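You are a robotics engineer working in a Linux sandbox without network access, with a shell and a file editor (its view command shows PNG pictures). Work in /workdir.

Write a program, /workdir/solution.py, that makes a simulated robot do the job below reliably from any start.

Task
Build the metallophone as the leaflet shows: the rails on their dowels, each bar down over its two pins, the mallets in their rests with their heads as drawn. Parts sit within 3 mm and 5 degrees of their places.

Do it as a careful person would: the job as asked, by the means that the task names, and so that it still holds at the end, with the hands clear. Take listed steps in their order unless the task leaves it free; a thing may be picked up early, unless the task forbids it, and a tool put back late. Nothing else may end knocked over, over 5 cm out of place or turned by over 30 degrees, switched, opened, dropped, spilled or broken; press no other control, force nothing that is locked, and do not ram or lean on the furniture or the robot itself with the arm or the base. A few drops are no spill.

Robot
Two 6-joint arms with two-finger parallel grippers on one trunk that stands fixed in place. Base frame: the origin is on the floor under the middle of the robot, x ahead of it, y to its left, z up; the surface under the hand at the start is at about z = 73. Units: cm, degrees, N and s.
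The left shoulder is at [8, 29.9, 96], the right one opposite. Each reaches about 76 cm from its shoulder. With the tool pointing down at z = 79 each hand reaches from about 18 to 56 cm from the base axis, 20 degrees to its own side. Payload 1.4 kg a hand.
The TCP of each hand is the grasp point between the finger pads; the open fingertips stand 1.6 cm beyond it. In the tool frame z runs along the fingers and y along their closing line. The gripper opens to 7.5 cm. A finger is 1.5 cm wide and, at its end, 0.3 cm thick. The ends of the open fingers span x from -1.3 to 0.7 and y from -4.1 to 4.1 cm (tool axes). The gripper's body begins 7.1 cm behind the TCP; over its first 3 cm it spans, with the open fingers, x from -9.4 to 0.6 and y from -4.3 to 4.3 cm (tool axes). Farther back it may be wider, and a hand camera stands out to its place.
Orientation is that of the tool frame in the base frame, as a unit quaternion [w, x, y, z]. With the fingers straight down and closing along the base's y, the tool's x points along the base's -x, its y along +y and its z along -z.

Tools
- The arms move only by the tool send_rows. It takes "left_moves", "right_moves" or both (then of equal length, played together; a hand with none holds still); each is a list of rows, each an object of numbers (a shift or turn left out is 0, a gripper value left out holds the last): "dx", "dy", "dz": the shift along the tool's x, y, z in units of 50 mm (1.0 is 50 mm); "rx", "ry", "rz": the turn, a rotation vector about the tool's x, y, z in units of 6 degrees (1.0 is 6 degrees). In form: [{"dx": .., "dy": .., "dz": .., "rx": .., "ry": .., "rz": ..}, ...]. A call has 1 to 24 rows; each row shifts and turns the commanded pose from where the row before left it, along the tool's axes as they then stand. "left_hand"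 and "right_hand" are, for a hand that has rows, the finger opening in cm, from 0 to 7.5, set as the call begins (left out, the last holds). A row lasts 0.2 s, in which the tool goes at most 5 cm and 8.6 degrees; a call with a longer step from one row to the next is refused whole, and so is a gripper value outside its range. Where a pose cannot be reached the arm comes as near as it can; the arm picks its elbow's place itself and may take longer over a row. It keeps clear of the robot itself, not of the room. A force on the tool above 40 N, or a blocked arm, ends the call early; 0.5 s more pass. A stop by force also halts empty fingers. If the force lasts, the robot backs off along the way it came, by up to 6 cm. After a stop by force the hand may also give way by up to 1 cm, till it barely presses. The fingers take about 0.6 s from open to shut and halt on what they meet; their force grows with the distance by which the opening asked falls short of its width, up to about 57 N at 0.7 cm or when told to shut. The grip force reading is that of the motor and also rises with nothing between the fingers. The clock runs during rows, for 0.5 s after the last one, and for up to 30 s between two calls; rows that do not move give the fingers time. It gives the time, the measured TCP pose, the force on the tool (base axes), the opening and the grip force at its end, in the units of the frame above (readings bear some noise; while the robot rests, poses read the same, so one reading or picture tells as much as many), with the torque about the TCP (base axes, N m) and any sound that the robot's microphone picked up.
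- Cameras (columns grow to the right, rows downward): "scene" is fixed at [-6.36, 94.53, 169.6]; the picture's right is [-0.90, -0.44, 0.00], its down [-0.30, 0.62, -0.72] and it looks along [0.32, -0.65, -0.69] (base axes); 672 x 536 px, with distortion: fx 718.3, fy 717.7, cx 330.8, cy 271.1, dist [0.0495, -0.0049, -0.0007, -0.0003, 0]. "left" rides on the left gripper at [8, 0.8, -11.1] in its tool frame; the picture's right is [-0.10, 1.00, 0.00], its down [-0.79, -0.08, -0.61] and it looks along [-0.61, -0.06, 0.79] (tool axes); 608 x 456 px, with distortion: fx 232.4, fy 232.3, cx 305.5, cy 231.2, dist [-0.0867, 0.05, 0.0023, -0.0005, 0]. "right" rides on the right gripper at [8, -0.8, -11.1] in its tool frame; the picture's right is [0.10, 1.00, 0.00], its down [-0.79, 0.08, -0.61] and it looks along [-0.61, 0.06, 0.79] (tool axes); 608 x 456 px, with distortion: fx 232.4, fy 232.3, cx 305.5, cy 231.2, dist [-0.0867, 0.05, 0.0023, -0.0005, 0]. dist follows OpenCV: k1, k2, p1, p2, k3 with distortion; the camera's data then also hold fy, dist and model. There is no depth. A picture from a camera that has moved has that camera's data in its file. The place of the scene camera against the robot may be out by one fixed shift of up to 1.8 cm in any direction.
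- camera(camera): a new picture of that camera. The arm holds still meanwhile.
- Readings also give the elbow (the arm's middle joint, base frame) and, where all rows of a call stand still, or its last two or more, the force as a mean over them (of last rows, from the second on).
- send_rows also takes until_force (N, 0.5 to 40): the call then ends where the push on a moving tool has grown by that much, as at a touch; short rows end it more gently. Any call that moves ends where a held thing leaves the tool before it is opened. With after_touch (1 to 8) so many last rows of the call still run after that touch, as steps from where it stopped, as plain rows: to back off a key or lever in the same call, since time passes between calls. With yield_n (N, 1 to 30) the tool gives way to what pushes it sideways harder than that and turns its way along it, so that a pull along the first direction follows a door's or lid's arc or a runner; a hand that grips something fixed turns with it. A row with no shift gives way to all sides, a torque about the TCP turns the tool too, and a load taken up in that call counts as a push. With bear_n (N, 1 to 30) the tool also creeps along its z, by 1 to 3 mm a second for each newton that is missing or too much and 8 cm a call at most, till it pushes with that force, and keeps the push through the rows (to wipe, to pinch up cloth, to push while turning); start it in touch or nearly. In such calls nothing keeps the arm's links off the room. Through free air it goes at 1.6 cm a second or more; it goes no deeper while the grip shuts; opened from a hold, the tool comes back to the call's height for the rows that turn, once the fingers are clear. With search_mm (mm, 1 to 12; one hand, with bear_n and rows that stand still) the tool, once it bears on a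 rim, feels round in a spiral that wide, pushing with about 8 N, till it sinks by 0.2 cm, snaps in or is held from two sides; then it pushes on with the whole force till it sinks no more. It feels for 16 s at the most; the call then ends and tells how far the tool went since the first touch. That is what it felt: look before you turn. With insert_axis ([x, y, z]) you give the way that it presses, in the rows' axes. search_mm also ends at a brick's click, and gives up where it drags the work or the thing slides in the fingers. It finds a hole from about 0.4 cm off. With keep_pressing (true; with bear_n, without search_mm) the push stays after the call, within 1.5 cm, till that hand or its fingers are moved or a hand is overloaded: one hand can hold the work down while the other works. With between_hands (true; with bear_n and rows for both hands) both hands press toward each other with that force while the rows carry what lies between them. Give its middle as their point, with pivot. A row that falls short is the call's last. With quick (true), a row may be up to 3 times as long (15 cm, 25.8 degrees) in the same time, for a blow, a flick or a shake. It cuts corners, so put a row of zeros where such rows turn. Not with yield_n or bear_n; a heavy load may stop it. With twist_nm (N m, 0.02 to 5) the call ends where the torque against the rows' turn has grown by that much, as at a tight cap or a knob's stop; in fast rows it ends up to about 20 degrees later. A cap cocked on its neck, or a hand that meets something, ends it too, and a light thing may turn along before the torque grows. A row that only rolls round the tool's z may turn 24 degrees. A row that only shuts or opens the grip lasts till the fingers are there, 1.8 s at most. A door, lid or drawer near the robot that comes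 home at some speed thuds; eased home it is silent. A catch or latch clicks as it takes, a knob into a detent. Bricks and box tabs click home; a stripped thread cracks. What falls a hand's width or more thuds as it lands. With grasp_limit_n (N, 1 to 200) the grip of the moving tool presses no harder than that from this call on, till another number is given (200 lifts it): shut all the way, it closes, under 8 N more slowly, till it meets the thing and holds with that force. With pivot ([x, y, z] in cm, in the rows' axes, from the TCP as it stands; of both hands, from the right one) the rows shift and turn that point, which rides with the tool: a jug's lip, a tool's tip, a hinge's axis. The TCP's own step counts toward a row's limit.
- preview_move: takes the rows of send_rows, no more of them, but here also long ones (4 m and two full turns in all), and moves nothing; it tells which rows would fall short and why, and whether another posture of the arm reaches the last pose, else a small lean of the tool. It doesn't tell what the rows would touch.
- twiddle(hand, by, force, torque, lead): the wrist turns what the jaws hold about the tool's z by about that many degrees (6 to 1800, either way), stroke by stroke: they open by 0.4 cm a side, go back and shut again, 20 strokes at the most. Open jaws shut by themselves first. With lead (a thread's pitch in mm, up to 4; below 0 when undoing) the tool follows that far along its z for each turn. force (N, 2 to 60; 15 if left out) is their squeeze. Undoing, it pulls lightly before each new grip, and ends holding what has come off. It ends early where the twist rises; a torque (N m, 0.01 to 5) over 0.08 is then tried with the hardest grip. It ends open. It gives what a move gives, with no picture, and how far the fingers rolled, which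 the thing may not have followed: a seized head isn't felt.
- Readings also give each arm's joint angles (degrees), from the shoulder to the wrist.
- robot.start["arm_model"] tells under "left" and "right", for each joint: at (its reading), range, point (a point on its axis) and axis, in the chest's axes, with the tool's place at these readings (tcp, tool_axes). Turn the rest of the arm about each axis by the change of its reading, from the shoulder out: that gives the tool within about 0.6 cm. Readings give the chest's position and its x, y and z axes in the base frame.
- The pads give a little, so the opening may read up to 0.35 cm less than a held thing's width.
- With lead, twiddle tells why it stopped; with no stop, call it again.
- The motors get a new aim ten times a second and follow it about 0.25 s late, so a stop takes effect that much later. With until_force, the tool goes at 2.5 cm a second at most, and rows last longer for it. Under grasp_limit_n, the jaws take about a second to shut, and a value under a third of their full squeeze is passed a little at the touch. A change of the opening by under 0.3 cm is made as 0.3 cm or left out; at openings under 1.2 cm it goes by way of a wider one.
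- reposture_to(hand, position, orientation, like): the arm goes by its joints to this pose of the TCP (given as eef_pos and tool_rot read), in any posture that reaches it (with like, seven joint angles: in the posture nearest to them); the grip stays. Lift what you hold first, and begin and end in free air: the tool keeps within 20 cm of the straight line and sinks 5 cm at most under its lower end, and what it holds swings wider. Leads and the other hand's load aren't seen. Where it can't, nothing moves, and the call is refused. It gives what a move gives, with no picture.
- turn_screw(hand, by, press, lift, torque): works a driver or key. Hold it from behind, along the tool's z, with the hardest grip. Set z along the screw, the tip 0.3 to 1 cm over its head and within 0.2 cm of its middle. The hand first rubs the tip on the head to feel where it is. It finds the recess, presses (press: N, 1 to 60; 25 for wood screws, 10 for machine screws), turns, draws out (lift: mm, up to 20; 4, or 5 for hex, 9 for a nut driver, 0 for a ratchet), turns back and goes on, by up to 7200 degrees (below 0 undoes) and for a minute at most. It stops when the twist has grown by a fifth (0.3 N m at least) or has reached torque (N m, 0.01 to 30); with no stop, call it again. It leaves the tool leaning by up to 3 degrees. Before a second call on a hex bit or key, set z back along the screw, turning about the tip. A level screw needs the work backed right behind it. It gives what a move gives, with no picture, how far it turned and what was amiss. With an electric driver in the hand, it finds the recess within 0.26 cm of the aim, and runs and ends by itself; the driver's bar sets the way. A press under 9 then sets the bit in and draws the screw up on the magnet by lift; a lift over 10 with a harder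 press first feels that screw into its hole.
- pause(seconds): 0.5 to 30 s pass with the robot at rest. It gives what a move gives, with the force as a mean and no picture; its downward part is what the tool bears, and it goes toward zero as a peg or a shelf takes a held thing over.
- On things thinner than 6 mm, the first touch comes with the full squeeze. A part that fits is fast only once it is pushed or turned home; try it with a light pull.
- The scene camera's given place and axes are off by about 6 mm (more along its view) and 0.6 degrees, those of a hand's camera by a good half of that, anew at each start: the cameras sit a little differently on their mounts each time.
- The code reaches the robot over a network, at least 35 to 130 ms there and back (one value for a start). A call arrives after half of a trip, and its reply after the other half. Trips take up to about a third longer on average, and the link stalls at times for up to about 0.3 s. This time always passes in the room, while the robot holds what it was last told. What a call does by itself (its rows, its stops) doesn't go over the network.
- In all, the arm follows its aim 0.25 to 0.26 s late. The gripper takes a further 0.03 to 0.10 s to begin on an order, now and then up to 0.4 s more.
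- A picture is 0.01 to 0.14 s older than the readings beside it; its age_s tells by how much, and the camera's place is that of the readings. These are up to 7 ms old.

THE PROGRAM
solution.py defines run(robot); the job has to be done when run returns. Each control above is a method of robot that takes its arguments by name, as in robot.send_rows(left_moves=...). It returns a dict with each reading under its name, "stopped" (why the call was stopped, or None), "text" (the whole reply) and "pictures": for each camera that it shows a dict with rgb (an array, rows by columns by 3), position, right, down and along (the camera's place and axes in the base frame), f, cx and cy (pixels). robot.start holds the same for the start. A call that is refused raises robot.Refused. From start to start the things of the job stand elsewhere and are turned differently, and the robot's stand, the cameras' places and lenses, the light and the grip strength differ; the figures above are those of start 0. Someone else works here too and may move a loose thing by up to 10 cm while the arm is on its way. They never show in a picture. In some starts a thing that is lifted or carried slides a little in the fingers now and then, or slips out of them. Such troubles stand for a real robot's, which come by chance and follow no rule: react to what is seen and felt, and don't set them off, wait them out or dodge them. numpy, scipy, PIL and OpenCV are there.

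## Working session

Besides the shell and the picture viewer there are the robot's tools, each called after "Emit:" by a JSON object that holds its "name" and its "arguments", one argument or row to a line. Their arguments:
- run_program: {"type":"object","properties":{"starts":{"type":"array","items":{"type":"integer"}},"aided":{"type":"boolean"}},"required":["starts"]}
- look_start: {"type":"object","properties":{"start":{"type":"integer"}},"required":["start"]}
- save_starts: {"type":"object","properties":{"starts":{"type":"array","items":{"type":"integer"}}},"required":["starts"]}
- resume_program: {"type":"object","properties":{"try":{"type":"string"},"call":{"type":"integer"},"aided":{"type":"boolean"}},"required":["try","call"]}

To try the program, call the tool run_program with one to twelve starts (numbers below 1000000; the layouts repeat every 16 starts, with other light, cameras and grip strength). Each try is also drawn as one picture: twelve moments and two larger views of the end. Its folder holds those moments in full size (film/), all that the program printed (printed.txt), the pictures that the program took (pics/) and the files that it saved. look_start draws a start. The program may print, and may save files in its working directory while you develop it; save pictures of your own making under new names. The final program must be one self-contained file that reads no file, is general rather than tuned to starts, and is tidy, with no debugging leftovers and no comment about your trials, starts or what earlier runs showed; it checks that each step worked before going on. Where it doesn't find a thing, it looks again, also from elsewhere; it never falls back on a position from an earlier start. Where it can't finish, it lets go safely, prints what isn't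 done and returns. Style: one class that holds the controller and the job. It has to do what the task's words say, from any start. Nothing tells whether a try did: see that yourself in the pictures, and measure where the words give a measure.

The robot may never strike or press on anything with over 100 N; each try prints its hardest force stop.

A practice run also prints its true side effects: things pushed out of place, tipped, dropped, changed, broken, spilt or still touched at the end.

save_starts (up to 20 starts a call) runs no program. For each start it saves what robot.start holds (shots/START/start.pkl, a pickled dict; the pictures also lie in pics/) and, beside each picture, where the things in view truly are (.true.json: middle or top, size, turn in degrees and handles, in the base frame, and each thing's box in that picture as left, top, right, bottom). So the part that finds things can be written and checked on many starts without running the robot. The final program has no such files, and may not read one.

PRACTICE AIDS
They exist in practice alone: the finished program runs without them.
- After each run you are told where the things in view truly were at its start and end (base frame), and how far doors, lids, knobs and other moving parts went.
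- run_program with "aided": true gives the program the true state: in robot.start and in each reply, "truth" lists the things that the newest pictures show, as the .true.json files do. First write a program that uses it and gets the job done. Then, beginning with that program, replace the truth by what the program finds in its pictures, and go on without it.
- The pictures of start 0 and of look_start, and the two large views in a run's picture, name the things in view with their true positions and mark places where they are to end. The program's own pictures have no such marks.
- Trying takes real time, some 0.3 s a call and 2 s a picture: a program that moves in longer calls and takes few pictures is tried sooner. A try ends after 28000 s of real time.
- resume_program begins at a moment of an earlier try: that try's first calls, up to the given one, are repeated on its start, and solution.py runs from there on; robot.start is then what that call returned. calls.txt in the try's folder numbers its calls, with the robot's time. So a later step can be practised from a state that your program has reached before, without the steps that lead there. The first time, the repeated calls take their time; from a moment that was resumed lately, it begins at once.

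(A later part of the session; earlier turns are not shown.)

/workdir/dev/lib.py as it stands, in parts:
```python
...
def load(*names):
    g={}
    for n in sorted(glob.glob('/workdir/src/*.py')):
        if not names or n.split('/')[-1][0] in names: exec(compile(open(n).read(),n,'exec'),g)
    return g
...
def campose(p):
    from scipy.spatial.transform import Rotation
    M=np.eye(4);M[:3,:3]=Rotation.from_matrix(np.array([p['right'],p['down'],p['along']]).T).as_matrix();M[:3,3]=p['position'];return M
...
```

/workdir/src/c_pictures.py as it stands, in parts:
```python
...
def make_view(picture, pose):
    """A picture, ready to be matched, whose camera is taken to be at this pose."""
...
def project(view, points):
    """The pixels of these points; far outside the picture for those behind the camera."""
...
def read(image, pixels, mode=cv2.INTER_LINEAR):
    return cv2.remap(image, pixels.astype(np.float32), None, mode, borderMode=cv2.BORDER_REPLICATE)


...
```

```bash
cd /workdir; cat src/e_control.py
```

```text
# ---------------------------------------------------------------- the controller and the job

PALETTE = [TABLE, BOARD, WOOD, DARK, (98, 62, 25), (53, 33, 14), FELT, HEAD, (235, 228, 210),
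           *BAR_COLOURS.values()]
FRICTION = np.array([0.17, 0.45, 0.35, 0.4, 0.25, 0.25])     # degrees by which each joint trails its aim


class Metallophone:
    def __init__(self, robot):
        self.robot = robot
        self.arms = [SimpleNamespace(hand=hand, mount=camera_mount(hand), joints=None, way=0.0, moments=[],
                                     calibration=0, arrivals=0, parked=True, load=None, grip=None)
                     for hand in SIDES]
        self.take_in(robot.start)
        for arm in self.arms:
            arm.sent = arm.read
        self.board, self.box = make_board(), make_box()
        self.board.pose = np.eye(4)
        self.rails = [make_rail('rail') for _ in range(2)]
        self.bars = [make_bar(index, name) for index, name in enumerate(BAR_COLOURS)]
        self.mallets = [make_mallet('mallet') for _ in range(2)]
        self.parts = self.rails + self.bars + self.mallets
        self.anchor = np.eye(4)         # the board's frame in the base frame

    # ---- readings, and what they truly mean

    def take_in(self, reply):
        for arm in self.arms:
            w, *xyz = reply[arm.hand + '_tool_rot']
            arm.read = frame(Rotation.from_quat([*xyz, w]).as_matrix(), reply[arm.hand + '_eef_pos'])
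            arm.opening = reply[arm.hand + '_width']
            angles, side = reply[arm.hand + '_joint angles'], SIDES[arm.hand]
            coarse = np.array([-side * angles[0], angles[1], angles[3], angles[4], side * (angles[5] - 90),
                               -side * angles[6]])
            fine = joints_at(arm.hand, arm.read)
            joints = fine if np.abs(fine - coarse).max() < 2 else coarse
            arm.way += 0 if arm.joints is None else np.abs(joints - arm.joints).sum()
            arm.joints = joints

    def moment(self, arm, joints, **more):
        by_joint, by_base = error_sources(arm.hand, joints)
        return SimpleNamespace(joints=joints, way=arm.way, by_joint=by_joint, by_base=by_base, **more)

    def learn(self, arm, tool, cover):
        """Notes where a picture showed the tool to be, and fits the errors of the readings anew."""
        noise = 4 * cover + spread(0.01, 0.02)
        arm.moments = arm.moments[-80:] + [self.moment(arm, arm.joints, read=arm.read, tool=tool, noise=noise)]
        if sum(len(other.moments) for other in self.arms) <= 8:
            self.settle_anchor()
        for other in self.arms:
            if other.moments:
                kernel = error_kernel(other.moments, other.moments)
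                for i, moment in enumerate(other.moments):
                    kernel[6 * i:6 * i + 6, 6 * i:6 * i + 6] += moment.noise
                other.precision = inv(kernel)
                other.weights = other.precision @ np.concatenate(
                    [twist(inv(m.read) @ self.anchor @ m.tool) for m in other.moments])

    def settle_anchor(self):
        """Puts the board, level, where the readings agree best with the pictures."""
        star = np.vstack([np.eye(3), -np.eye(3)]) * 8
        moments = [moment for arm in self.arms for moment in arm.moments]
        seen, told = (np.vstack([apply(getattr(m, key), star) for m in moments]) for key in ('tool', 'read'))
        a, b = ((points - points.mean(0))[:, :2] @ (1, 1j) for points in (seen, told))
        self.anchor = shift(*told.mean(0)) @ turn(z=np.angle(np.vdot(a, b), deg=True)) @ shift(*-seen.mean(0))

    def reading_error(self, arm, joints):
        """The motion from the tool's pose as read to its true pose at these joints, and its covariance."""
        here = [self.moment(arm, joints)]
        if not arm.moments:
            return np.eye(4), error_kernel(here, here)
        link = error_kernel(here, arm.moments)
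        return motion(link @ arm.weights), error_kernel(here, here) - link @ arm.precision @ link.T

    def tool(self, arm):
        return inv(self.anchor) @ arm.read @ self.reading_error(arm, arm.joints)[0]

    def aim(self, arm, tool):
        """The joints that truly bring the tool to this pose; nan beyond reach."""
        joints = arm.joints
        for _ in range(3):
            found = joints_at(arm.hand, self.anchor @ tool @ inv(self.reading_error(arm, joints)[0]))
            if np.isnan(found).any():
                found[1:4] = (70, 25, 85)
                joints, found = found, np.full(6, np.nan)
            else:
                joints = found
        return found

    # ---- moving

    def play(self, arm, poses, opening=None, rest=0, **options):
        """Sends the tool through these poses (as read, one for each row). Tells whether it got there."""
        rows = []
        for pose in poses:
            whole = twist(inv(arm.sent) @ pose)
            count = int(max(norm(whole[:3]) / 4.8, norm(whole[3:]) / np.radians(8.3))) + 1
            marks = [motion(whole * i / count) for i in range(count + 1)]
            for a, b in zip(marks, marks[1:]):
                step = twist(inv(a) @ b) / np.repeat([5, np.radians(6)], 3)
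                rows.append(dict(zip(('dx', 'dy', 'dz', 'rx', 'ry', 'rz'), step.tolist())))
            arm.sent = pose
        rows += [{}] * rest
        if opening is not None:
            options[arm.hand + '_hand'] = float(opening)
        for first in range(0, len(rows), 24):
            reply = self.robot.send_rows(**{arm.hand + '_moves': rows[first:first + 24]}, **options)
            self.take_in(reply)
            if reply['stopped'] or 'out of reach' in reply['text']:
                arm.sent = arm.read
                return False
        return True

    def sweep(self, arm, start, end, pace):
        """Poses that lead from the joints start to the joints end, eased at both ends: the tool turns
        as the joints do, and goes straight as far as the arm's reach lets it."""
        a, b = tool_at(arm.hand, start), tool_at(arm.hand, end)
        count = int(1.5 * max(norm(b[:3, 3] - a[:3, 3]) / pace, np.abs(end - start).max() / 8)) + 1
        poses = []
        for share in 0.5 - 0.5 * np.cos(np.pi * np.arange(1, count + 1) / count):
            swung = tool_at(arm.hand, start + share * (end - start))
            straight = frame(swung[:3, :3], a[:3, 3] + share * (b[:3, 3] - a[:3, 3]))
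            fits = leeway(joints_at(arm.hand, straight)) > min(1, leeway(start), leeway(end))
            poses.append(straight if fits else swung)
        return poses

    def asked(self, arm):
        """The joints that the arm was last told to take."""
        joints = joints_at(arm.hand, arm.sent)
        return arm.joints if np.isnan(joints).any() else joints

    def go(self, arm, tools, pace=3.5, **options):
        """Moves the tool through these true poses. Tells whether it got there."""
        joints = [self.asked(arm)] + [self.aim(arm, tool) for tool in tools]
        if (leeway(np.array(joints[1:])) < -1).any():
            return False
        arm.arrivals = 0
        return self.play(arm, [pose for a, b in zip(joints, joints[1:]) for pose in self.sweep(arm, a, b, pace)],
                         **options)

    def come_down(self, arm, tool, **options):
        """Comes down to this true pose from above. Each joint arrives from a known side, so that its
        friction and play can be allowed for; what is still amiss is made up for the next time."""
        end = self.aim(arm, tool)
        travel = end - self.aim(arm, shift(z=1) @ tool)
        if np.isnan(travel).any() or leeway(end) < -1:
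            return False
        if not arm.arrivals:
            arm.sides = np.where(travel > -0.03, 1, -1)
        lead = arm.sides * np.maximum(arm.sides * travel + FRICTION, 2 * FRICTION + 0.4)
        poses = [tool_at(arm.hand, end + arm.sides * FRICTION - share * lead) for share in (1, 1, 0.65, 0.3, 0.1, 0)]
        if not self.play(arm, poses, rest=1, **options):
            return False
        arm.arrivals += 1
        amiss = twist(inv(tool_at(arm.hand, end)) @ arm.read)
        if norm(amiss[:3]) < 1.5:
            arm.sent = arm.sent @ motion(max(0.85 / arm.arrivals, 0.35) * amiss)
        return True

    def sink(self, arm, depth, pace=0.25, circling=0.0, **options):
        """Goes on straight down (or up) from where the tool stands, in small circles if asked."""
        tool, start = self.tool(arm), self.asked(arm)
        travel = self.aim(arm, shift(z=-depth) @ tool) - self.aim(arm, tool)
        if np.isnan(travel).any():
            return False
        count = 20 if circling else int(abs(depth) / pace) + 1
        poses = []
        for row in range(1, count + 1):
            radius = circling * min(1, row / 3, (count - row) / 5)
            poses.append(shift(radius * np.cos(row * np.pi / 4), radius * np.sin(row * np.pi / 4))
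                         @ tool_at(arm.hand, start + travel * row / count))
        return self.play(arm, poses, rest=1, **options)

    def within_reach(self, arm, tool):
        """This pose, leant about the TCP and drawn in as far as the arm needs to hold it with ease."""
        outward = unit(np.r_[(tool[:3, 3] - apply(inv(self.anchor), (6, 30 * SIDES[arm.hand], 96)))[:2], 0])
        for step in range(16):
            lean = turn(*2 * step * np.cross(outward, (0, 0, 1)))
            eased = frame((lean @ tool)[:3, :3], tool[:3, 3] - 0.15 * step * outward)
            if leeway(self.aim(arm, eased)) > 2:
                return eased
        return tool

    def bulk(self, arm):
        """Points on the hand and on what it holds, in the tool's frame."""
        points = hand_points(arm.opening)
        return np.vstack([points, placed(arm.grip, load_points(arm.load))]) if arm.load else points

    def travel(self, arm, tool, opening=None):
        """Goes up, across and down to this pose, no higher than it takes to clear what is in the way."""
        for other in self.arms:
            if other is not arm:
                self.park(other)
        start, bulk, things = self.tool(arm), self.bulk(arm), self.standing()
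        for height in np.arange(3 if arm.load else 9, 18, 1.5):
            ends = [self.within_reach(arm, shift(z=max(0, height - placed(pose, bulk)[:, 2].min())) @ pose)
                    for pose in (start, tool)]
            joints = [self.aim(arm, pose) for pose in ends]
            if np.isnan(joints).any():
                return False
            back = inv(self.anchor)
            error = self.reading_error(arm, np.mean(joints, axis=0))[0]
            if all(room(placed(back @ pose @ error, bulk), things) > 1.0 for pose in self.sweep(arm, *joints, 3)):
                break
        arm.parked = False
        if opening is not None and start[2, 3] < ends[0][2, 3] - 1:
            if not self.go(arm, ends[:1]):
                return False
            ends = ends[1:]
        return self.go(arm, ends + [tool], pace=2.5 if arm.load else 4, opening=opening, rest=1)

    def park(self, arm):
        """Takes the hand up and out of the way."""
        if not arm.parked:
            tool = self.tool(arm)
            away = inv(self.anchor) @ shift(24, 38 * SIDES[arm.hand], 98) @ turn(y=-10) @ DOWN
            self.go(arm, [self.within_reach(arm, shift(z=max(0, 14 - tool[2, 3])) @ tool), away], pace=4)
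            arm.parked = True

    # ---- looking

    def standing(self, *but):
        """The things whose places are known, less these and what the hands hold."""
        but += tuple(arm.load for arm in self.arms)
        return [thing for thing in [self.board, self.box] + self.parts
                if thing.pose is not None and not any(thing is other for other in but)]

    def picture(self, arm):
        tool = self.tool(arm)
        view = make_view(self.robot.camera(camera=arm.hand)['pictures'][arm.hand], None)
        if arm.opening > WIDEST - 0.2 and arm.calibration < 0.85:
            self.calibrate(arm, view)
        view.pose = tool @ arm.mount
        view.hidden = hand_shadow(view, tool, arm.opening)
        return view

    def locate(self, arm, view, things, slack=0.0):
        """Finds from these things where the camera truly stood. Tells whether that worked."""
        tool = view.pose @ inv(arm.mount)
        doubt = 1.5 * self.reading_error(arm, arm.joints)[1] + spread(0.1 + slack, 0.2 + slack)
        carried = []
        if arm.load:
            arm.load.pose = tool @ arm.grip
            carried = [arm.load]
        fit = view.fit = match_things(view, things, carried, tool, doubt)
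        if not fit or fit.met.sum() < 80:
            return False
        fixed = fit.met[fit.edges.owner < 2]
        if fit.score < 0.6 and (fixed.sum() < 80 or fixed.mean() < 0.58):
            return False
        view.pose = inv(fit.move) @ view.pose
        self.learn(arm, view.pose @ inv(arm.mount), fit.cover)
        return True

    def look(self, arm, *but):
        """A picture whose camera's true place is known, or None."""
        view = self.picture(arm)
        things = self.standing(*but)
        return view if self.locate(arm, view, things) or self.locate(arm, view, things, slack=1.0) else None

    def calibrate(self, arm, view):
        """Finds from the outlines of the open fingers how the camera sits on the hand."""
        own = SimpleNamespace(**{**vars(view), 'pose': camera_mount(arm.hand), 'hidden': view.hidden & False})
        fit = match(own, lambda move: finger_edges(move, arm.opening), own.pose,
                    spread(np.array([0.25, 0.25, 0.45]), 0.2))
        if fit and fit.score > max(arm.calibration, 0.5):
            mount = inv(fit.move) @ own.pose
            for moment in arm.moments:
                moment.tool = moment.tool @ arm.mount @ inv(mount)
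            arm.mount, arm.calibration = mount, fit.score

    def find_board(self, arm, view):
        """Searches a picture for the board, and sets the board's frame by it."""
        view.pose = arm.read @ arm.mount
        rgb, seen = plan_view(view, (0, -70), (90, 140), 73.9, 1.0)
        evidence = seen * (2 * likeness(rgb, BOARD, [TABLE, HEAD, (60, 40, 28)]) - 1)
        for _, x, y, yaw in best_fits(evidence, (0, -70), 1.0, oblong(17, 39, 3), 52, np.arange(-40, 41, 4), 3):
            self.anchor = level(x, y, 73.9, yaw)
            view.pose = self.tool(arm) @ arm.mount
            if self.locate(arm, view, [self.board, self.box], slack=1.0):
                return True
        return False

    def survey(self):
        """Finds the board, and on it as many of the parts as the first pictures show."""
        self.box.pose = shift(5.8)
        for x, y, pitch in ((26, 18, 20), (30, 14, 5), (22, 30, 30), (34, 25, 25)):
            for arm in self.arms:
                joints = joints_at(arm.hand, shift(x, y * SIDES[arm.hand], 103) @ turn(y=-pitch) @ DOWN)
                self.play(arm, self.sweep(arm, self.asked(arm), joints, 4), opening=WIDEST, rest=1)
                arm.parked = False
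            if any(self.find_board(arm, self.picture(arm)) for arm in self.arms):
                break
        else:
            return False
        for arm in self.arms:
            for x, y in ((-9, 13), (2, 24)):
                view = self.look_at(np.array([x, y * SIDES[arm.hand], 1]), arm, pitch=0)
                for part in self.parts if view else ():
                    if part.pose is None:
                        self.spot(view, part)
        return True

    def look_at(self, point, arm=None, pitch=10, yaw=0, distance=27):
        """A picture of this point from above, by the arm that gets there most easily; or None."""
        choices = []
        for arm, lean, swing in itertools.product([arm] if arm else self.arms, range(0, 61, 10), (0, -25, 25, -50, 50)):
            facing = turn(z=yaw + swing) @ turn(y=-lean) @ DOWN
            tool = shift(*point) @ facing @ shift(*distance * unit(np.array([0.3, 0, -1])) - arm.mount[:3, 3])
            joints = joints_at(arm.hand, self.anchor @ tool)
            if leeway(joints) > 3 and tool[2, 3] > 9 and not beyond_board(placed(tool, hand_points(WIDEST))):
                choices.append((abs(lean - pitch) + 0.6 * abs(swing) + 0.2 * abs(joints[0]), arm, tool))
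        for _, arm, tool in sorted(choices, key=lambda choice: choice[0])[:2]:
            if self.travel(arm, self.within_reach(arm, tool), WIDEST):
                return self.look(arm)

    # ---- finding the parts

    def balanced(self, view):
        """The picture in the colours that the kit has in white light, going by the bare wood."""
        if not hasattr(view, 'gain'):
            points = grid(np.arange(-16, 17, 1.0), np.arange(-38, 39, 1.0), [0])
            points = points[in_sight(view, project(view, points))]
            colours = cast(self.standing(), view.pose[:3, 3], unit(points - view.pose[:3, 3]))[2]
            bare = (colours == BOARD).all(1) | (colours == WOOD).all(1)
            view.gain = 1 if bare.sum() < 20 else np.median(
                colours[bare] / (read(view.rgb, project(view, points[bare])[None])[0] + 1), axis=0)
        return SimpleNamespace(**{**vars(view), 'rgb': view.rgb * np.float32(view.gain)})

    def inspect(self, view, part, pose, doubt, wide=True):
        """Fits a part to a picture near this pose, within the doubt about its own axes. Gives the fit,
        with the pose found, if both the edges and the colour are there; else None."""
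        others = self.standing(part)
        fit = match_things(view, [posed(part, pose)], others, pose, doubt, wide)
        if not fit:
            return None
        fit.pose = fit.move @ pose
        if part.kind == 'mallet':
            points, colour = grid(np.linspace(8.7, 9.4, 4), np.linspace(-0.35, 0.35, 4), [0]), HEAD
        else:
            length, width, height, colour = part.patch
            points = grid(np.linspace(0.4 - length, length - 0.4, 30), (-0.6 * width, 0.6 * width), [height])
        points = apply(fit.pose, points)
        pixels, rays = project(view, points), points - view.pose[:3, 3]
        shown = in_sight(view, pixels) & (cast(others, view.pose[:3, 3], unit(rays))[0] > norm(rays, axis=1) - 0.5)
        fit.shown = shown.mean()
        fit.colour = likeness(read(self.balanced(view).rgb, pixels[None]), colour, PALETTE)[0, shown].sum() / max(shown.sum(), 1)
        view.checks = getattr(view, 'checks', []) + [(part, fit)]
        if fit.score > 0.5 and (fit.colour > 0.4 or not shown.any()):
            return fit

    def candidates(self, view, part, height):
        """Places (x, y, yaw) in the plane at this height where a picture may show the part."""
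        corner, step = (-32, -54), 0.3
        rgb, seen = plan_view(self.balanced(view), corner, (62, 108), height, step)
        if part.kind != 'mallet':
            length, width, _, colour = part.patch
            evidence = seen * likeness(rgb, colour, PALETTE)
            found = best_fits(evidence, corner, step, oblong(length, width, 0.8), length + 2, np.arange(0, 180, 3), 3)
            return [place for score, *place in found if score > 0.3]
        places, yaws = [], np.arange(360)
        heads = best_fits(seen * likeness(rgb, HEAD, PALETTE), corner, step, oblong(0.8, 0.8, 0.8), 3, yaws[:1], 4)
        for score, x, y, _ in heads:
            if score > 0.2:
                strips = np.array([apply(level(x, y, height, yaw), grid(np.arange(-18.5, -1.5, 0.5), (-0.6, 0, 0.6), [0]))
                                   for yaw in yaws])
                grey = read(np.log(view.rgb.sum(2) + 30), project(view, strips)).reshape(len(yaws), -1, 3)
                ridge = np.clip(2 * grey[..., 1] - grey[..., 0] - grey[..., 2], -0.2, 0.4).mean(1)
                yaw = yaws[ridge.argmax()]
                places.append((*apply(level(x, y, 0, yaw), (-9.05, 0, 0))[:2], yaw))
        return places

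    def spot(self, view, part):
        """Searches a picture for a part, and notes its pose. Tells whether it is there."""
        eye, others = view.pose[:3, 3], self.standing(part)
        top = 0 if part.kind == 'mallet' else part.patch[2]
        twins = [other for other in others if other.name == part.name]
        for height in (1.4, 5):
            fits = []
            for x, y, yaw in self.candidates(view, part, height):
                ray = np.array([x, y, height]) - eye
                for _ in range(3):
                    pose = lying(part, x, y, yaw, others)
                    x, y, _ = eye + ray * (pose[2, 3] + top - eye[2]) / ray[2]
                sight = np.r_[unit(ray) @ pose[:3, :3], 0, 0, 0]
                doubt = spread(np.array([0.6, 0.3, 0.1]), np.array([3, 3, 2.5])) + 0.5 * np.outer(sight, sight)
                fit = self.inspect(view, part, pose, doubt)
                if fit and fit.score > 0.58 and fit.shown > 0.5 and not any(
                        norm(fit.pose[:2, 3] - twin.pose[:2, 3]) < 1.5 for twin in twins):
                    fits.append(fit)
            if fits:
                part.pose = self.settled(part, max(fits, key=lambda fit: fit.score + fit.colour).pose, view, 0.6)
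                return True
        return False

    def settled(self, part, pose, view, allowance):
        """A pose found in a picture, set down on what is under it if that is as near as may be."""
        rest = lying(part, *pose[:2, 3], heading(pose), self.standing(part))
        if np.abs(bearings(part, pose) - bearings(part, rest))[:, 2].max() > allowance + 0.01 * part.half or (
                part.kind != 'mallet' and pose[:3, 2] @ rest[:3, 2] < np.cos(np.radians(7))):
            return pose
        fit = self.inspect(view, part, rest, spread(np.array([0.4, 0.4, 0.01]), np.array([0.05, 0.05, 1.5])))
        return fit.pose if fit else pose

    def find(self, part, near):
        """Looks for a part, first around this point, then all over the board and beside it."""
        part.pose = None
        spots = grid((-10, 7), (-30, -10, 10, 30), [1])
        spots = list(spots[np.argsort(norm(spots[:, :2] - near[:2], axis=1))])
        looks = [(near, 10, 0), (near, 25, 40), (near, 25, -40)] + [(spot, 10, 0) for spot in spots]
        looks += [(spot * (2, 1.4, 1), 20, 0) for spot in spots]
        for point, pitch, yaw in looks:
            view = self.look_at(np.r_[point[:2], 1], pitch=pitch, yaw=yaw)
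            if view and self.spot(view, part):
                return True
        return False
```

```bash
cd /workdir; cat dev/lib.py dev/devlog.py dev/x.py dev/e6.py dev/t9.py; ls runs shots/0 shots/0/pics; cat shots/0/pics/*scene*.true.json | head -c 2500
```

```text
import glob,pickle,json,sys,time
def load(*names):
    g={}
    for n in sorted(glob.glob('/workdir/src/*.py')):
        if not names or n.split('/')[-1][0] in names: exec(compile(open(n).read(),n,'exec'),g)
    return g
import numpy as np, cv2
np.set_printoptions(suppress=True,linewidth=200,precision=2)
def campose(p):
    from scipy.spatial.transform import Rotation
    M=np.eye(4);M[:3,:3]=Rotation.from_matrix(np.array([p['right'],p['down'],p['along']]).T).as_matrix();M[:3,3]=p['position'];return M
def draw(g,view,fits,z=2,crop=None):
    im=cv2.resize(view.rgb.astype(np.uint8),None,fx=z,fy=z,interpolation=cv2.INTER_CUBIC)
    hm=cv2.resize(view.hidden.astype(np.uint8),None,fx=z,fy=z,interpolation=cv2.INTER_NEAREST)
    cv2.drawContours(im,cv2.findContours(hm,cv2.RETR_LIST,cv2.CHAIN_APPROX_NONE)[0],-1,(120,120,255),1)
    for P,met in fits:
        for u,m in zip(g['project'](view,P),met):
            cv2.circle(im,tuple(np.round((u+.5)*z-.5).astype(int)),1,(0,0,255) if m>.5 else (255,0,255),-1)
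    if crop: im=im[crop[2]*z:crop[3]*z,crop[0]*z:crop[1]*z]
    return im
class Spy:
    """dev only: records calls"""
    def __init__(s,robot):s.r=robot;s.start=robot.start;s.Refused=robot.Refused;s.log=[];s.last=robot.start
    def __getattr__(s,k):
        f=getattr(s.r,k)
        def call(**a):
            rep=f(**a);s.log.append((k,a,rep))
            if k!='camera':s.last=rep
            if rep.get('stopped') or 'out of reach' in rep['text']:print('   !!',len(s.log),rep.get('stopped'),rep['text'][:200].replace('\n',' '))
            return rep
        return call
def show(view,fits,name,z=2):
    im=cv2.resize(view.rgb.astype(np.uint8),None,fx=z,fy=z,interpolation=cv2.INTER_CUBIC)
    for f in fits:
        if f is None:continue
        for u,m in zip(project(view,f[0]),f[1]):
            cv2.circle(im,tuple(np.round((u+.5)*z-.5).astype(int)),1,(0,0,255) if m>.5 else (255,0,255),-1)
    cv2.imwrite(name,im[:,:,::-1])
np.set_printoptions(suppress=True,linewidth=200,precision=2)
def deg(t):return np.r_[t[:3],np.degrees(t[3:])]
import pickle,time
SLOT={0:(2.9,-28.5),1:(8.3,28.5),2:(13.7,-28.5),3:(-2.5,28.5),4:(-2.5,-28.5),5:(13.7,28.5),6:(8.3,-28.5),7:(2.9,28.5)}
def hand(pitch,yaw=0,roll=0): return turn(z=yaw)@turn(x=roll)@turn(y=-pitch)@DOWN@shift(-.2-.008*pitch,0,-1.6)
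class X(Metallophone):
    def begin(s):
        s.box.pose=shift(5.8)
        for arm in s.arms:
            sd=SIDES[arm.hand];s.go(arm,[shift(27,sd*20,103)@turn(y=-15)@DOWN],rest=1)
        for arm in s.arms:
            v=s.picture(arm);print(arm.calibration,arm.mount[:3,3])
            if arm is s.arms[0]:print('board',s.find_board(arm,v),v.fit.score,deg(twist(s.anchor)))
            else:v.pose=s.tool(arm)@arm.mount;print(s.locate(arm,v,[s.board,s.box],1.),v.fit.score,deg(twist(s.anchor)))
        for r,x in zip(s.rails,(-7.8,-13)):r.pose=level(x,0,0,90)
        for i,b in enumerate(s.bars):b.pose=level(*SLOT[i],1.2,90)
        for m,sd in zip(s.mallets,(1,-1)):m.pose=level(-11.1,28*sd,1.6,90*sd)
    def see(s,arm,tag,*but):
        before=s.tool(arm);v=s.look(arm,*but);n=len(s.robot.log)
        if v is None:print(n,tag,'LOST');return
        fits=[(apply(inv(v.fit.move),v.fit.edges.points),v.fit.met)];msg=''
        fits=[(outline(v,s.standing(*but),s.standing(*but)+([arm.load] if arm.load else [])).points,np.ones(9999))]
        if arm.load:
            p=arm.load;tool=v.pose@inv(arm.mount);p.pose=tool@arm.grip
            f=s.inspect(v,p,spread(.25,2.5));p.pose=f.move@p.pose;arm.grip=inv(tool)@p.pose
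            msg='held %.2f %d %s sd %s'%(f.score,len(f.met),deg(f.twist),deg(np.sqrt(np.diag(f.cover))));fits.append((f.edges.points,f.met))
        if tag:print(n,tag,'cam %.2f'%v.fit.score,deg(twist(inv(before)@s.tool(arm))),msg)
        if tag:show(v,fits,'o%03d.jpg'%n);return v
    def pick(s,arm,p,G,op):
        s.go(arm,[shift(z=5)@s.tool(arm)] if s.tool(arm)[2,3]<10 else [],opening=op,rest=1)
        s.go(arm,[shift(z=9)@p.pose@G,shift(z=3.5)@p.pose@G],opening=op,rest=1);v=s.see(arm,'pre')
        f=s.inspect(v,p,spread(np.array([.3,.3,.02]),np.array([.1,.1,2])));print('  part %.2f'%f.score,deg(f.twist));p.pose=f.move@p.pose
        for i in range(2):s.come_down(arm,shift(z=1.5)@p.pose@G);print('  short',arm.shortfall,deg(twist(inv(shift(z=1.5)@p.pose@G)@s.tool(arm))))
        s.sink(arm,1.5,rest=1);s.see(arm,'down');print('  at',deg(twist(inv(p.pose@G)@s.tool(arm))))
        s.play(arm,[],opening=0,rest=5);print('  grip',arm.opening,s.robot.last[arm.hand+'_gripper_force'])
        arm.load=p;arm.grip=inv(s.tool(arm))@p.pose
        s.go(arm,[shift(z=3)@s.tool(arm)],rest=1,pace=1);s.see(arm,'up')
    def put(s,arm,goal,depth,op,n=4):
        p=arm.load;holes=[(p.hole,0,0),(-p.hole,0,0)]
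        err=lambda:(apply(p.pose,holes)-apply(goal,holes)).ravel()
        s.go(arm,[shift(z=goal[2,3]+depth+2-p.pose[2,3])@s.tool(arm),shift(z=depth+2)@goal@inv(arm.grip)],rest=1);s.see(arm,'over');print('  err',err())
        for i in range(n):
            s.come_down(arm,shift(z=depth+(.9 if i==0 else .35))@goal@inv(arm.grip));s.see(arm,'hover');e=err();print('  err',e,'short',arm.shortfall,s.robot.last[arm.hand+'_ft_force'])
            if i>1 and max(norm(e[:2]),norm(e[3:5]))<.1:break
        for d in(.8,e[2]-.8):
            s.sink(arm,d,rest=1);s.see(arm,'sunk');print('  err',err(),s.robot.last[arm.hand+'_ft_force'])
        s.play(arm,[],opening=op,rest=3);arm.load=None;s.go(arm,[shift(z=4)@s.tool(arm)],rest=1,pace=1.5)
        v=s.see(arm,'left',p);p.pose=goal;f=s.inspect(v,p,spread(.2,1.5));print('  seated %.2f'%f.score,deg(f.twist));p.pose=f.move@p.pose
def trials(s,arm,goal,depth,n,amp,rng):
    p=arm.load;holes=[(p.hole,0,0),(-p.hole,0,0)];err=lambda:(apply(p.pose,holes)-apply(goal,holes)).ravel()*10
    s.go(arm,[shift(z=goal[2,3]+depth+2-p.pose[2,3])@s.tool(arm),shift(z=depth+2)@goal@inv(arm.grip)],rest=1);s.see(arm,'over')
    s.come_down(arm,shift(z=depth+.9)@goal@inv(arm.grip))
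    for i in range(n):
        a=rng.uniform(0,6.28);o=np.array([np.cos(a),np.sin(a)])*rng.uniform(.08,amp)
        s.come_down(arm,shift(*o,depth+.3)@goal@inv(arm.grip))
        s.sink(arm,1.1,rest=1);s.see(arm,'');e=err();m='T%d %s F%s'%(i,e.round(1),s.robot.last[arm.hand+'_ft_force'])
        if max(e[2],e[5])>10*depth-5:
            M=arm.sent;t=np.linspace(0,4*np.pi,17)[1:]
            if i%2:s.play(arm,[shift(.4*np.cos(u),.4*np.sin(u))@M for u in t]+[M],rest=1);m+=' circle '
            else:
                c=-(e[:2]+e[3:5])/20;c=c+unit(c)*.2;s.play(arm,[shift(*c*k)@M for k in(.3,.6,.8,1)],rest=2);m+=' nudge '
            s.see(arm,'');m+=str(err().round(1))+str(s.robot.last[arm.hand+'_ft_force'])
        print(m.replace('  ',' '));s.sink(arm,-1.8,pace=.5)
def run(robot):
    robot=Spy(robot);s=X(robot);s.begin();L,R=s.arms;rng=np.random.default_rng(1)
    try:
        s.go(R,[shift(-15,-38,25)@turn(y=-10)@DOWN]);s.go(L,[shift(-10,10,15)@DOWN],rest=1);s.see(L,'cal')
        for k,r in enumerate(s.rails):
            a,b=apply(s.box.pose,np.c_[DOWELS[k],[BOX_TOP+.11]*2]);goal=level(*(a+b)/2,np.degrees(np.arctan2(*(b-a)[1::-1])))
            s.pick(L,r,shift(z=FELT_TOP+.15)@hand(15,-90),5.4)
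            if k==1:trials(s,L,goal,1.25,24,.25,rng)
            s.put(L,goal,1.25,5.2)
        b=s.bars[3];pins=[apply(r.pose,(.5*PIN_PITCH,0,FELT_TOP)) for r in s.rails]
        goal=level(*np.mean(pins,0),np.degrees(np.arctan2(*(pins[0]-pins[1])[1::-1])));print('pins',norm(pins[0]-pins[1]),2*b.hole)
        s.pick(L,b,shift(z=-.25)@hand(15),3.8);trials(s,L,goal,1.32,16,.3,rng);s.put(L,goal,1.32,3.0)
        s.go(L,[shift(z=5)@s.tool(L),shift(6,21,8)@hand(0),shift(6,21,1.5)@hand(0)],opening=0)
        s.go(L,[shift(6,16.5,1.5)@hand(0)],pace=.3,until_force=20);print(robot.last['left_ft_force'],s.tool(L)[:3,3])
        s.go(L,[shift(6,21,2)@hand(0),shift(6,21,12)@hand(0)]);s.see(L,'end')
    finally:pickle.dump((robot.start,robot.log),open('log.pkl','wb'))
from lib import *
g=load();globals().update(g)
import vis0
class R:
    def __init__(s,st):s.start=st
    def camera(s,camera):return s.start
for n in map(int,sys.argv[1:]):
    st=pickle.load(open(f'/workdir/shots/{n}/start.pkl','rb'));s=Metallophone(R(st));s.box.pose=shift(5.8);t=time.time()
    for arm in s.arms[::-1]:
        v=s.picture(arm)
        ok=s.find_board(arm,v) if not s.arms[1].moments else s.locate(arm,v,s.standing(),1.)
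        out=[]
        for p in s.parts:
            p.pose=None
        for p in s.parts:
            if ok and s.spot(v,p):
                f=v.checks[-1][1]
                exp=[(-7.8,0,0),(-13,0,0)] if p.kind=='rail' else [(-11.1,28,1.6),(-11.1,-28,1.6)] if p.kind=='mallet' else [(*vis0.SLOT[[b.name for b in s.bars].index(p.name)],1.2)]
                out.append('%s %.2f/%.2f/%.2f'%(p.name[:3],min(norm(p.pose[:3,3]-e) for e in exp),f.score,f.colour))
            else:out.append('-'+p.name[:3])
        print(n,arm.hand[0],ok,'%.0fs'%(time.time()-t),' '.join(out))
runs:
002_start8
003_start7
004_start7
005_start7
006_start0
007_start0
008_start0
009_start1

shots/0:
pics
start.pkl

shots/0/pics:
000_left.json
000_left.png
000_left.true.json
000_right.json
000_right.png
000_right.true.json
000_scene.json
000_scene.png
000_scene.true.json
{"time_s": 0.0, "things": [{"name": "pin rail", "centre": [28.7, 9.0, 75.3], "size": [33.6, 1.8, 2.9], "yaw": -90.0, "tilt": 0, "foot_top_z": [73.9, 76.8], "box": [319, 237, 402, 363]}, {"name": "pin rail", "centre": [23.5, 9.0, 75.3], "size": [33.6, 1.8, 2.9], "yaw": -90.0, "tilt": 0, "foot_top_z": [73.9, 76.8], "box": [346, 244, 426, 373]}, {"name": "tone bar", "centre": [39.4, -19.5, 75.3], "size": [2.2, 13.5, 0.5], "yaw": 0.0, "tilt": 0, "foot_top_z": [75.1, 75.6], "box": [355, 177, 383, 210]}, {"name": "tone bar", "centre": [44.8, 37.5, 75.3], "size": [2.2, 12.9, 0.5], "yaw": 0.0, "tilt": 0, "foot_top_z": [75.1, 75.6], "box": [176, 342, 230, 404]}, {"name": "tone bar", "centre": [50.2, -19.5, 75.3], "size": [2.2, 12.4, 0.5], "yaw": 0.0, "tilt": 0, "foot_top_z": [75.1, 75.6], "box": [316, 162, 343, 194]}, {"name": "tone bar", "centre": [34.0, 37.5, 75.3], "size": [2.2, 11.8, 0.5], "yaw": 0.0, "tilt": 0, "foot_top_z": [75.1, 75.6],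 "box": [236, 366, 285, 427]}, {"name": "tone bar", "centre": [34.0, -19.5, 75.3], "size": [2.2, 11.2, 0.5], "yaw": 0.0, "tilt": 0, "foot_top_z": [75.1, 75.6], "box": [380, 182, 409, 214]}, {"name": "tone bar", "centre": [50.2, 37.5, 75.3], "size": [2.2, 10.7, 0.5], "yaw": 0.0, "tilt": 0, "foot_top_z": [75.1, 75.6], "box": [152, 337, 200, 387]}, {"name": "tone bar", "centre": [44.8, -19.5, 75.3], "size": [2.2, 10.1, 0.5], "yaw": 0.0, "tilt": 0, "foot_top_z": [75.1, 75.6], "box": [334, 171, 363, 200]}, {"name": "tone bar", "centre": [39.4, 37.5, 75.3], "size": [2.2, 9.5, 0.5], "yaw": 0.0, "tilt": 0, "foot_top_z": [75.1, 75.6], "box": [211, 360, 253, 408]}, {"name": "lesson mallet", "centre": [25.4, 37.0, 75.4], "size": [20.0, 1.9, 1.9], "yaw": 90.0, "tilt": 15, "foot_top_z": [74.3, 76.6], "box": [276, 366, 339, 464]}, {"name": "lesson mallet", "centre": [25.4, -19.0, 75.4], "size": [20.0, 1.9, 1.9], "yaw": -90.0, "tilt": 15, "foot_top_z": [74.3, 76.6], "box": [414, 183, 447, 240]}, {"name": "metallophone work board", "centre": [36.5, 9.0, 74.4], "size": [78.0, 34.0, 2.8], "yaw": -90.0, "tilt": 0, "foot_top_z": [73.0, 75.8], "box": [123, 156, 450, 493]}, {"name": "metallophone sound box", "centre": [42.3, 9.0, 76.2], "size": [35.0, 18.8, 4.6], "yaw": -90.0, "tilt": 0, "foot_top_z": [73.9, 78.5], "box": [204, 214, 379, 354]}]}
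```

View /workdir/start0/pics/000_scene.png

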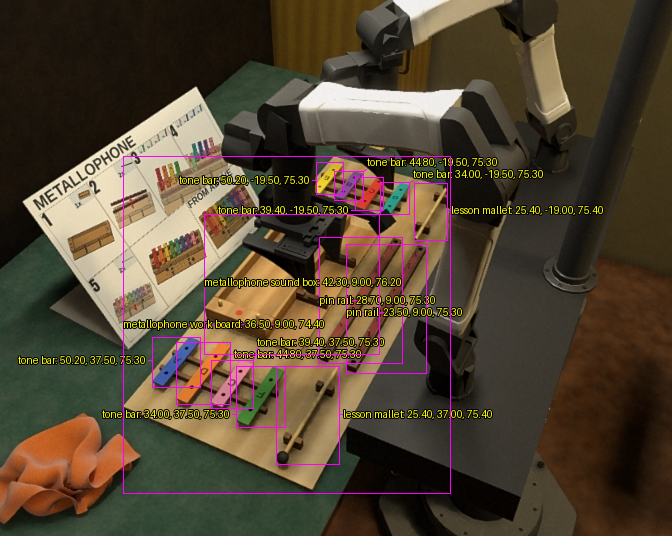

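```bash
cd /workdir; ls v | head -80; cat dev/vis0.py | head -60
```

```text
a.png
b.png
c.png
"""Parametric kit model + edge fitting used for measuring the kit."""
import numpy as np, cv2
from scipy.spatial.transform import Rotation as Rot
def T(R=np.eye(3),p=(0,0,0)):
    M=np.eye(4);M[:3,:3]=R;M[:3,3]=p;return M
def campose(p): return T(Rot.from_matrix(np.array([p['right'],p['down'],p['along']]).T).as_matrix(),p['position'])
def app(M,P): return P@M[:3,:3].T+M[:3,3]
def proj(pic,P):
    z=np.maximum(P[...,2],1e-3);x=P[...,0]/z;y=P[...,1]/z;k1,k2,p1,p2,k3=pic['dist']
    r=x*x+y*y;g=1+r*(k1+r*(k2+r*k3))
    return np.stack([pic['cx']+pic['f']*(x*g+2*p1*x*y+p2*(r+2*x*x)),pic['cy']+pic['fy']*(y*g+p1*(r+2*y*y)+2*p2*x*y)],-1)
PAR=dict(plate=.4,fx0=-2.6,h=3.4,eb=14.5,wall=1.0,dx=3.4,dy=16.,dl=3.9,dr=2.45,drad=.35,dotr=.6,doty=16.,dotx=3.4,
  ry=6.,rw=.4,rh0=1.9,rh1=2.6,ra=-9.2,rb=-8.5,rc=-7.3,rd=-5.5,re=-4.3,rf=-2.7,
  railh=1.2,feltw=.6,feltl=15.2,felth=1.4,hy=16.,hr=.45,pitch=3.9,pinr=.15,pinh=2.7,
  bh=.276,bhr=.33,L0=13.5,dL=.571,barz=1.2,barw=1.1,bart=.5,ky=1.7,kw=.35,kx0=-10.1,kx1=9.7,
  mz=1.55,mr=.3,mh=.95,mhy=9.05,mx=-16.9,c1=21.5,c2=34.5,cw=.4,cl=1.3,cg=.45,ch=1.9,cb=1.2,dtop=4.4)
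SLOT={0:(2.9,-28.5),1:(8.3,28.5),2:(13.7,-28.5),3:(-2.5,28.5),4:(-2.5,-28.5),5:(13.7,28.5),6:(8.3,-28.5),7:(2.9,28.5)}
def model(p):
    B=[];C=[];Y=[];S=[]
    def box(x0,x1,y0,y1,z0,z1,m): B.append(([min(x0,x1),min(y0,y1),z0],[max(x0,x1),max(y0,y1),z1],m))
    box(-100,100,-100,100,-2,-.9,'table')
    box(-22.8,11.2,-39,39,-.9,0,'board')
    box(-9.4,9.4,-17.5,17.5,0,p['plate'],'wood')
    for s in(1,-1):
        box(p['fx0'],9.4,s*p['eb'],s*17.5,p['plate'],p['h'],'wood')
        y=s*p['ry'];w=p['rw']
        box(p['ra'],p['rf'],y-w,y+w,p['plate'],p['rh0'],'dark')
        for a,b in(('ra','rb'),('rc','rd'),('re','rf')): box(p[a],p[b],y-w,y+w,p['rh0'],p['rh1'],'dark')
        C.append(([p['dotx'],s*p['doty'],p['h']],p['dotr'],'dot'))
        for t in(1,-1):
            x=p['dx']+t*(p['dl'] if s>0 else p['dr'])
            Y.append(([x,s*p['dy'],p['h']],[x,s*p['dy'],p['dtop']],p['drad'],'dowel'))
            box(p['kx0'],p['kx1'],s*28.5+t*p['ky']-p['kw'],s*28.5+t*p['ky']+p['kw'],0,p['barz'],'dark')
        for c in(p['c1'],p['c2']):
            box(p['mx']-p['cl'],p['mx']+p['cl'],s*c-p['cw'],s*c+p['cw'],0,p['cb'],'dark')
            for t in(1,-1):box(p['mx']+t*p['cg'],p['mx']+t*p['cl'],s*c-p['cw'],s*c+p['cw'],p['cb'],p['ch'],'dark')
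        Y.append(([p['mx'],s*18,p['mz']],[p['mx'],s*36,p['mz']],p['mr'],'shaft'))
        S.append(([p['mx'],s*(28+p['mhy']),p['mz']],p['mh'],'head'))
    box(p['fx0'],p['fx0']+p['wall'],-p['eb'],p['eb'],p['plate'],p['h'],'wood')
    box(9.4-p['wall'],9.4,-p['eb'],p['eb'],p['plate'],p['h'],'wood')
    for x in(-13.6,-18.8):
        box(x-.9,x+.9,-16.8,16.8,0,p['railh'],'dark')
        box(x-p['feltw'],x+p['feltw'],-p['feltl'],p['feltl'],p['railh'],p['felth'],'felt')
        for s in(1,-1):C.append(([x,s*p['hy'],p['railh']],p['hr'],'hole'))
        for i in range(8):Y.append(([x,(i-3.5)*p['pitch'],p['felth']],[x,(i-3.5)*p['pitch'],p['pinh']],p['pinr'],'pin'))
    for i,(x,y) in SLOT.items():
        L=p['L0']-i*p['dL'];x-=5.8
        box(x-p['barw'],x+p['barw'],y-L/2,y+L/2,p['barz'],p['barz']+p['bart'],'bar%d'%i)
        for s in(1,-1):C.append(([x,y+s*p['bh']*L,p['barz']+p['bart']],p['bhr'],'hole'))
    return B,C,Y,S
def samples(p,eye,ref=PAR):
    B,C,Y,S=model(p);B0=model(ref)[0];P=[];D=[];K=[]
    for (lo,hi,m),(l0,h0,_) in list(zip(B,B0))[1:]:
        lo=np.array(lo,float);hi=np.array(hi,float)
        for a in range(3):
            n=max(1,int((h0[a]-l0[a])/.4));f=(np.arange(n)+.5)/n
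            for u in(0,1):
                for v in(0,1):
                    q=np.tile(lo,(n,1));q[:,a]+=f*(hi[a]-lo[a]);b=(a+1)%3;c=(a+2)%3
                    if u:q[:,b]=hi[b]
```

```bash
cd /workdir; cat > dev/t10.py <<'E'
from lib import *
g=load();globals().update(g)
ims=[]
for n in range(16):
    st=pickle.load(open(f'/workdir/shots/{n}/start.pkl','rb'))
    tr=json.load(open(f'/workdir/shots/{n}/pics/000_scene.true.json'))
    b=[t for t in tr['things'] if 'work board' in t['name']][0]['centre']
    p=st['pictures']['scene'];v=make_view(p,campose(p))
    # leaflet plane approx: bottom edge at board x+19, leaning back
    U,W=np.meshgrid(np.linspace(32,-32,480),np.linspace(40,-4,330))
    P=np.dstack([b[0]+20+W*np.cos(np.radians(50)),b[1]+U,73+W*np.sin(np.radians(50))])
    im=read(v.rgb,project(v,P),cv2.INTER_CUBIC).clip(0,255).astype(np.uint8).copy()
    cv2.putText(im,str(n),(5,25),0,.8,(255,255,0),2);ims.append(im)
cv2.imwrite('v/a.png',np.vstack([np.hstack(ims[i:i+4]) for i in range(0,16,4)])[:,:,::-1])
E
cd dev; python t10.py
```

```text
(no output)
```

View /workdir/v/a.png

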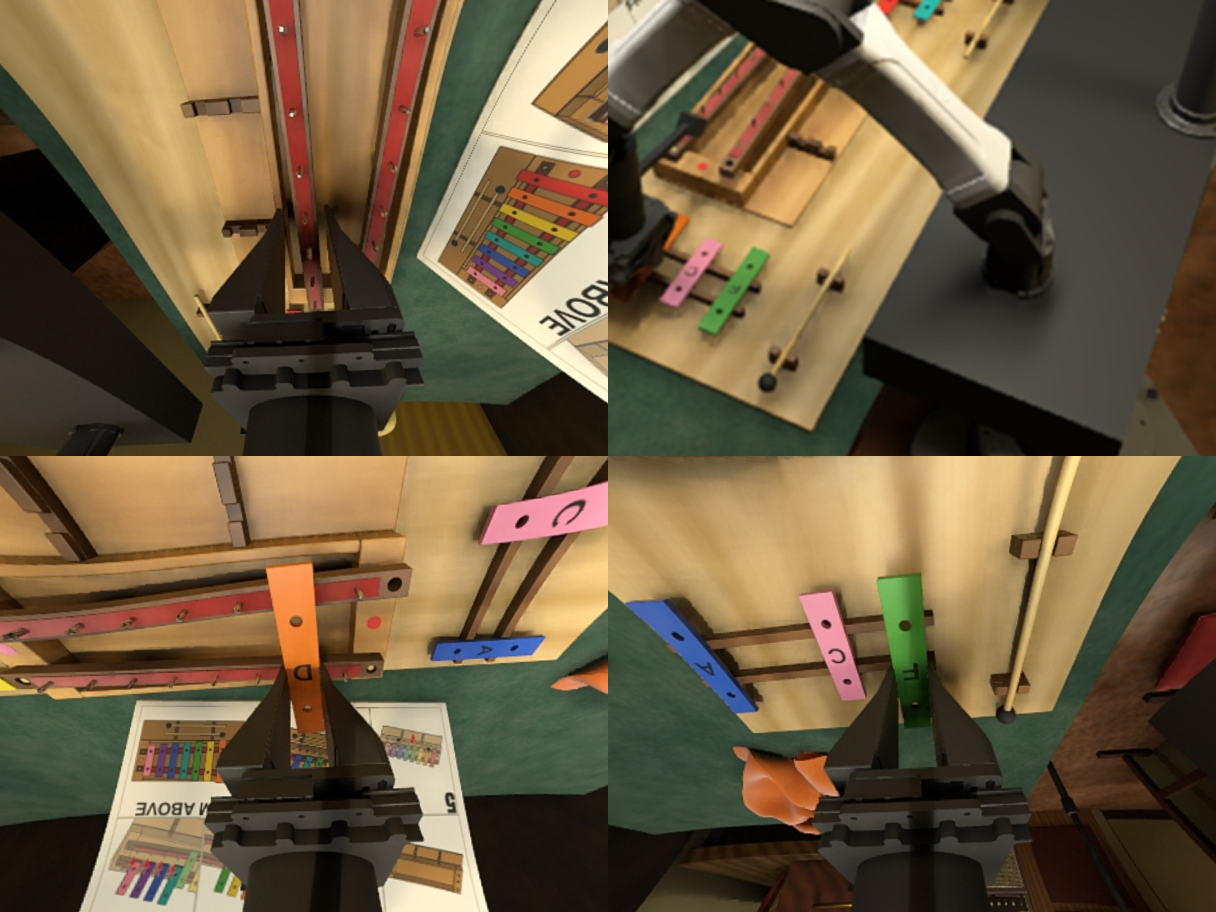

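```bash
cd /workdir; sed -i "s#'v/a.png'#'/workdir/v/leaf.png'#" dev/t10.py; cd dev; python t10.py; ls -la ../v
```

```text
total 9632
drwxr-xr-x 2 agent agent    4096 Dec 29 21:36 .
drwxr-xr-x 9 agent agent    4096 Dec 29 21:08 ..
-rw-r--r-- 1 agent agent 1368614 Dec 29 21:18 a.png
-rw-r--r-- 1 agent agent 2727753 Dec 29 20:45 b.png
-rw-r--r-- 1 agent agent 1934933 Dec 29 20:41 c.png
-rw-r--r-- 1 agent agent 3813593 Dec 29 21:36 leaf.png
```

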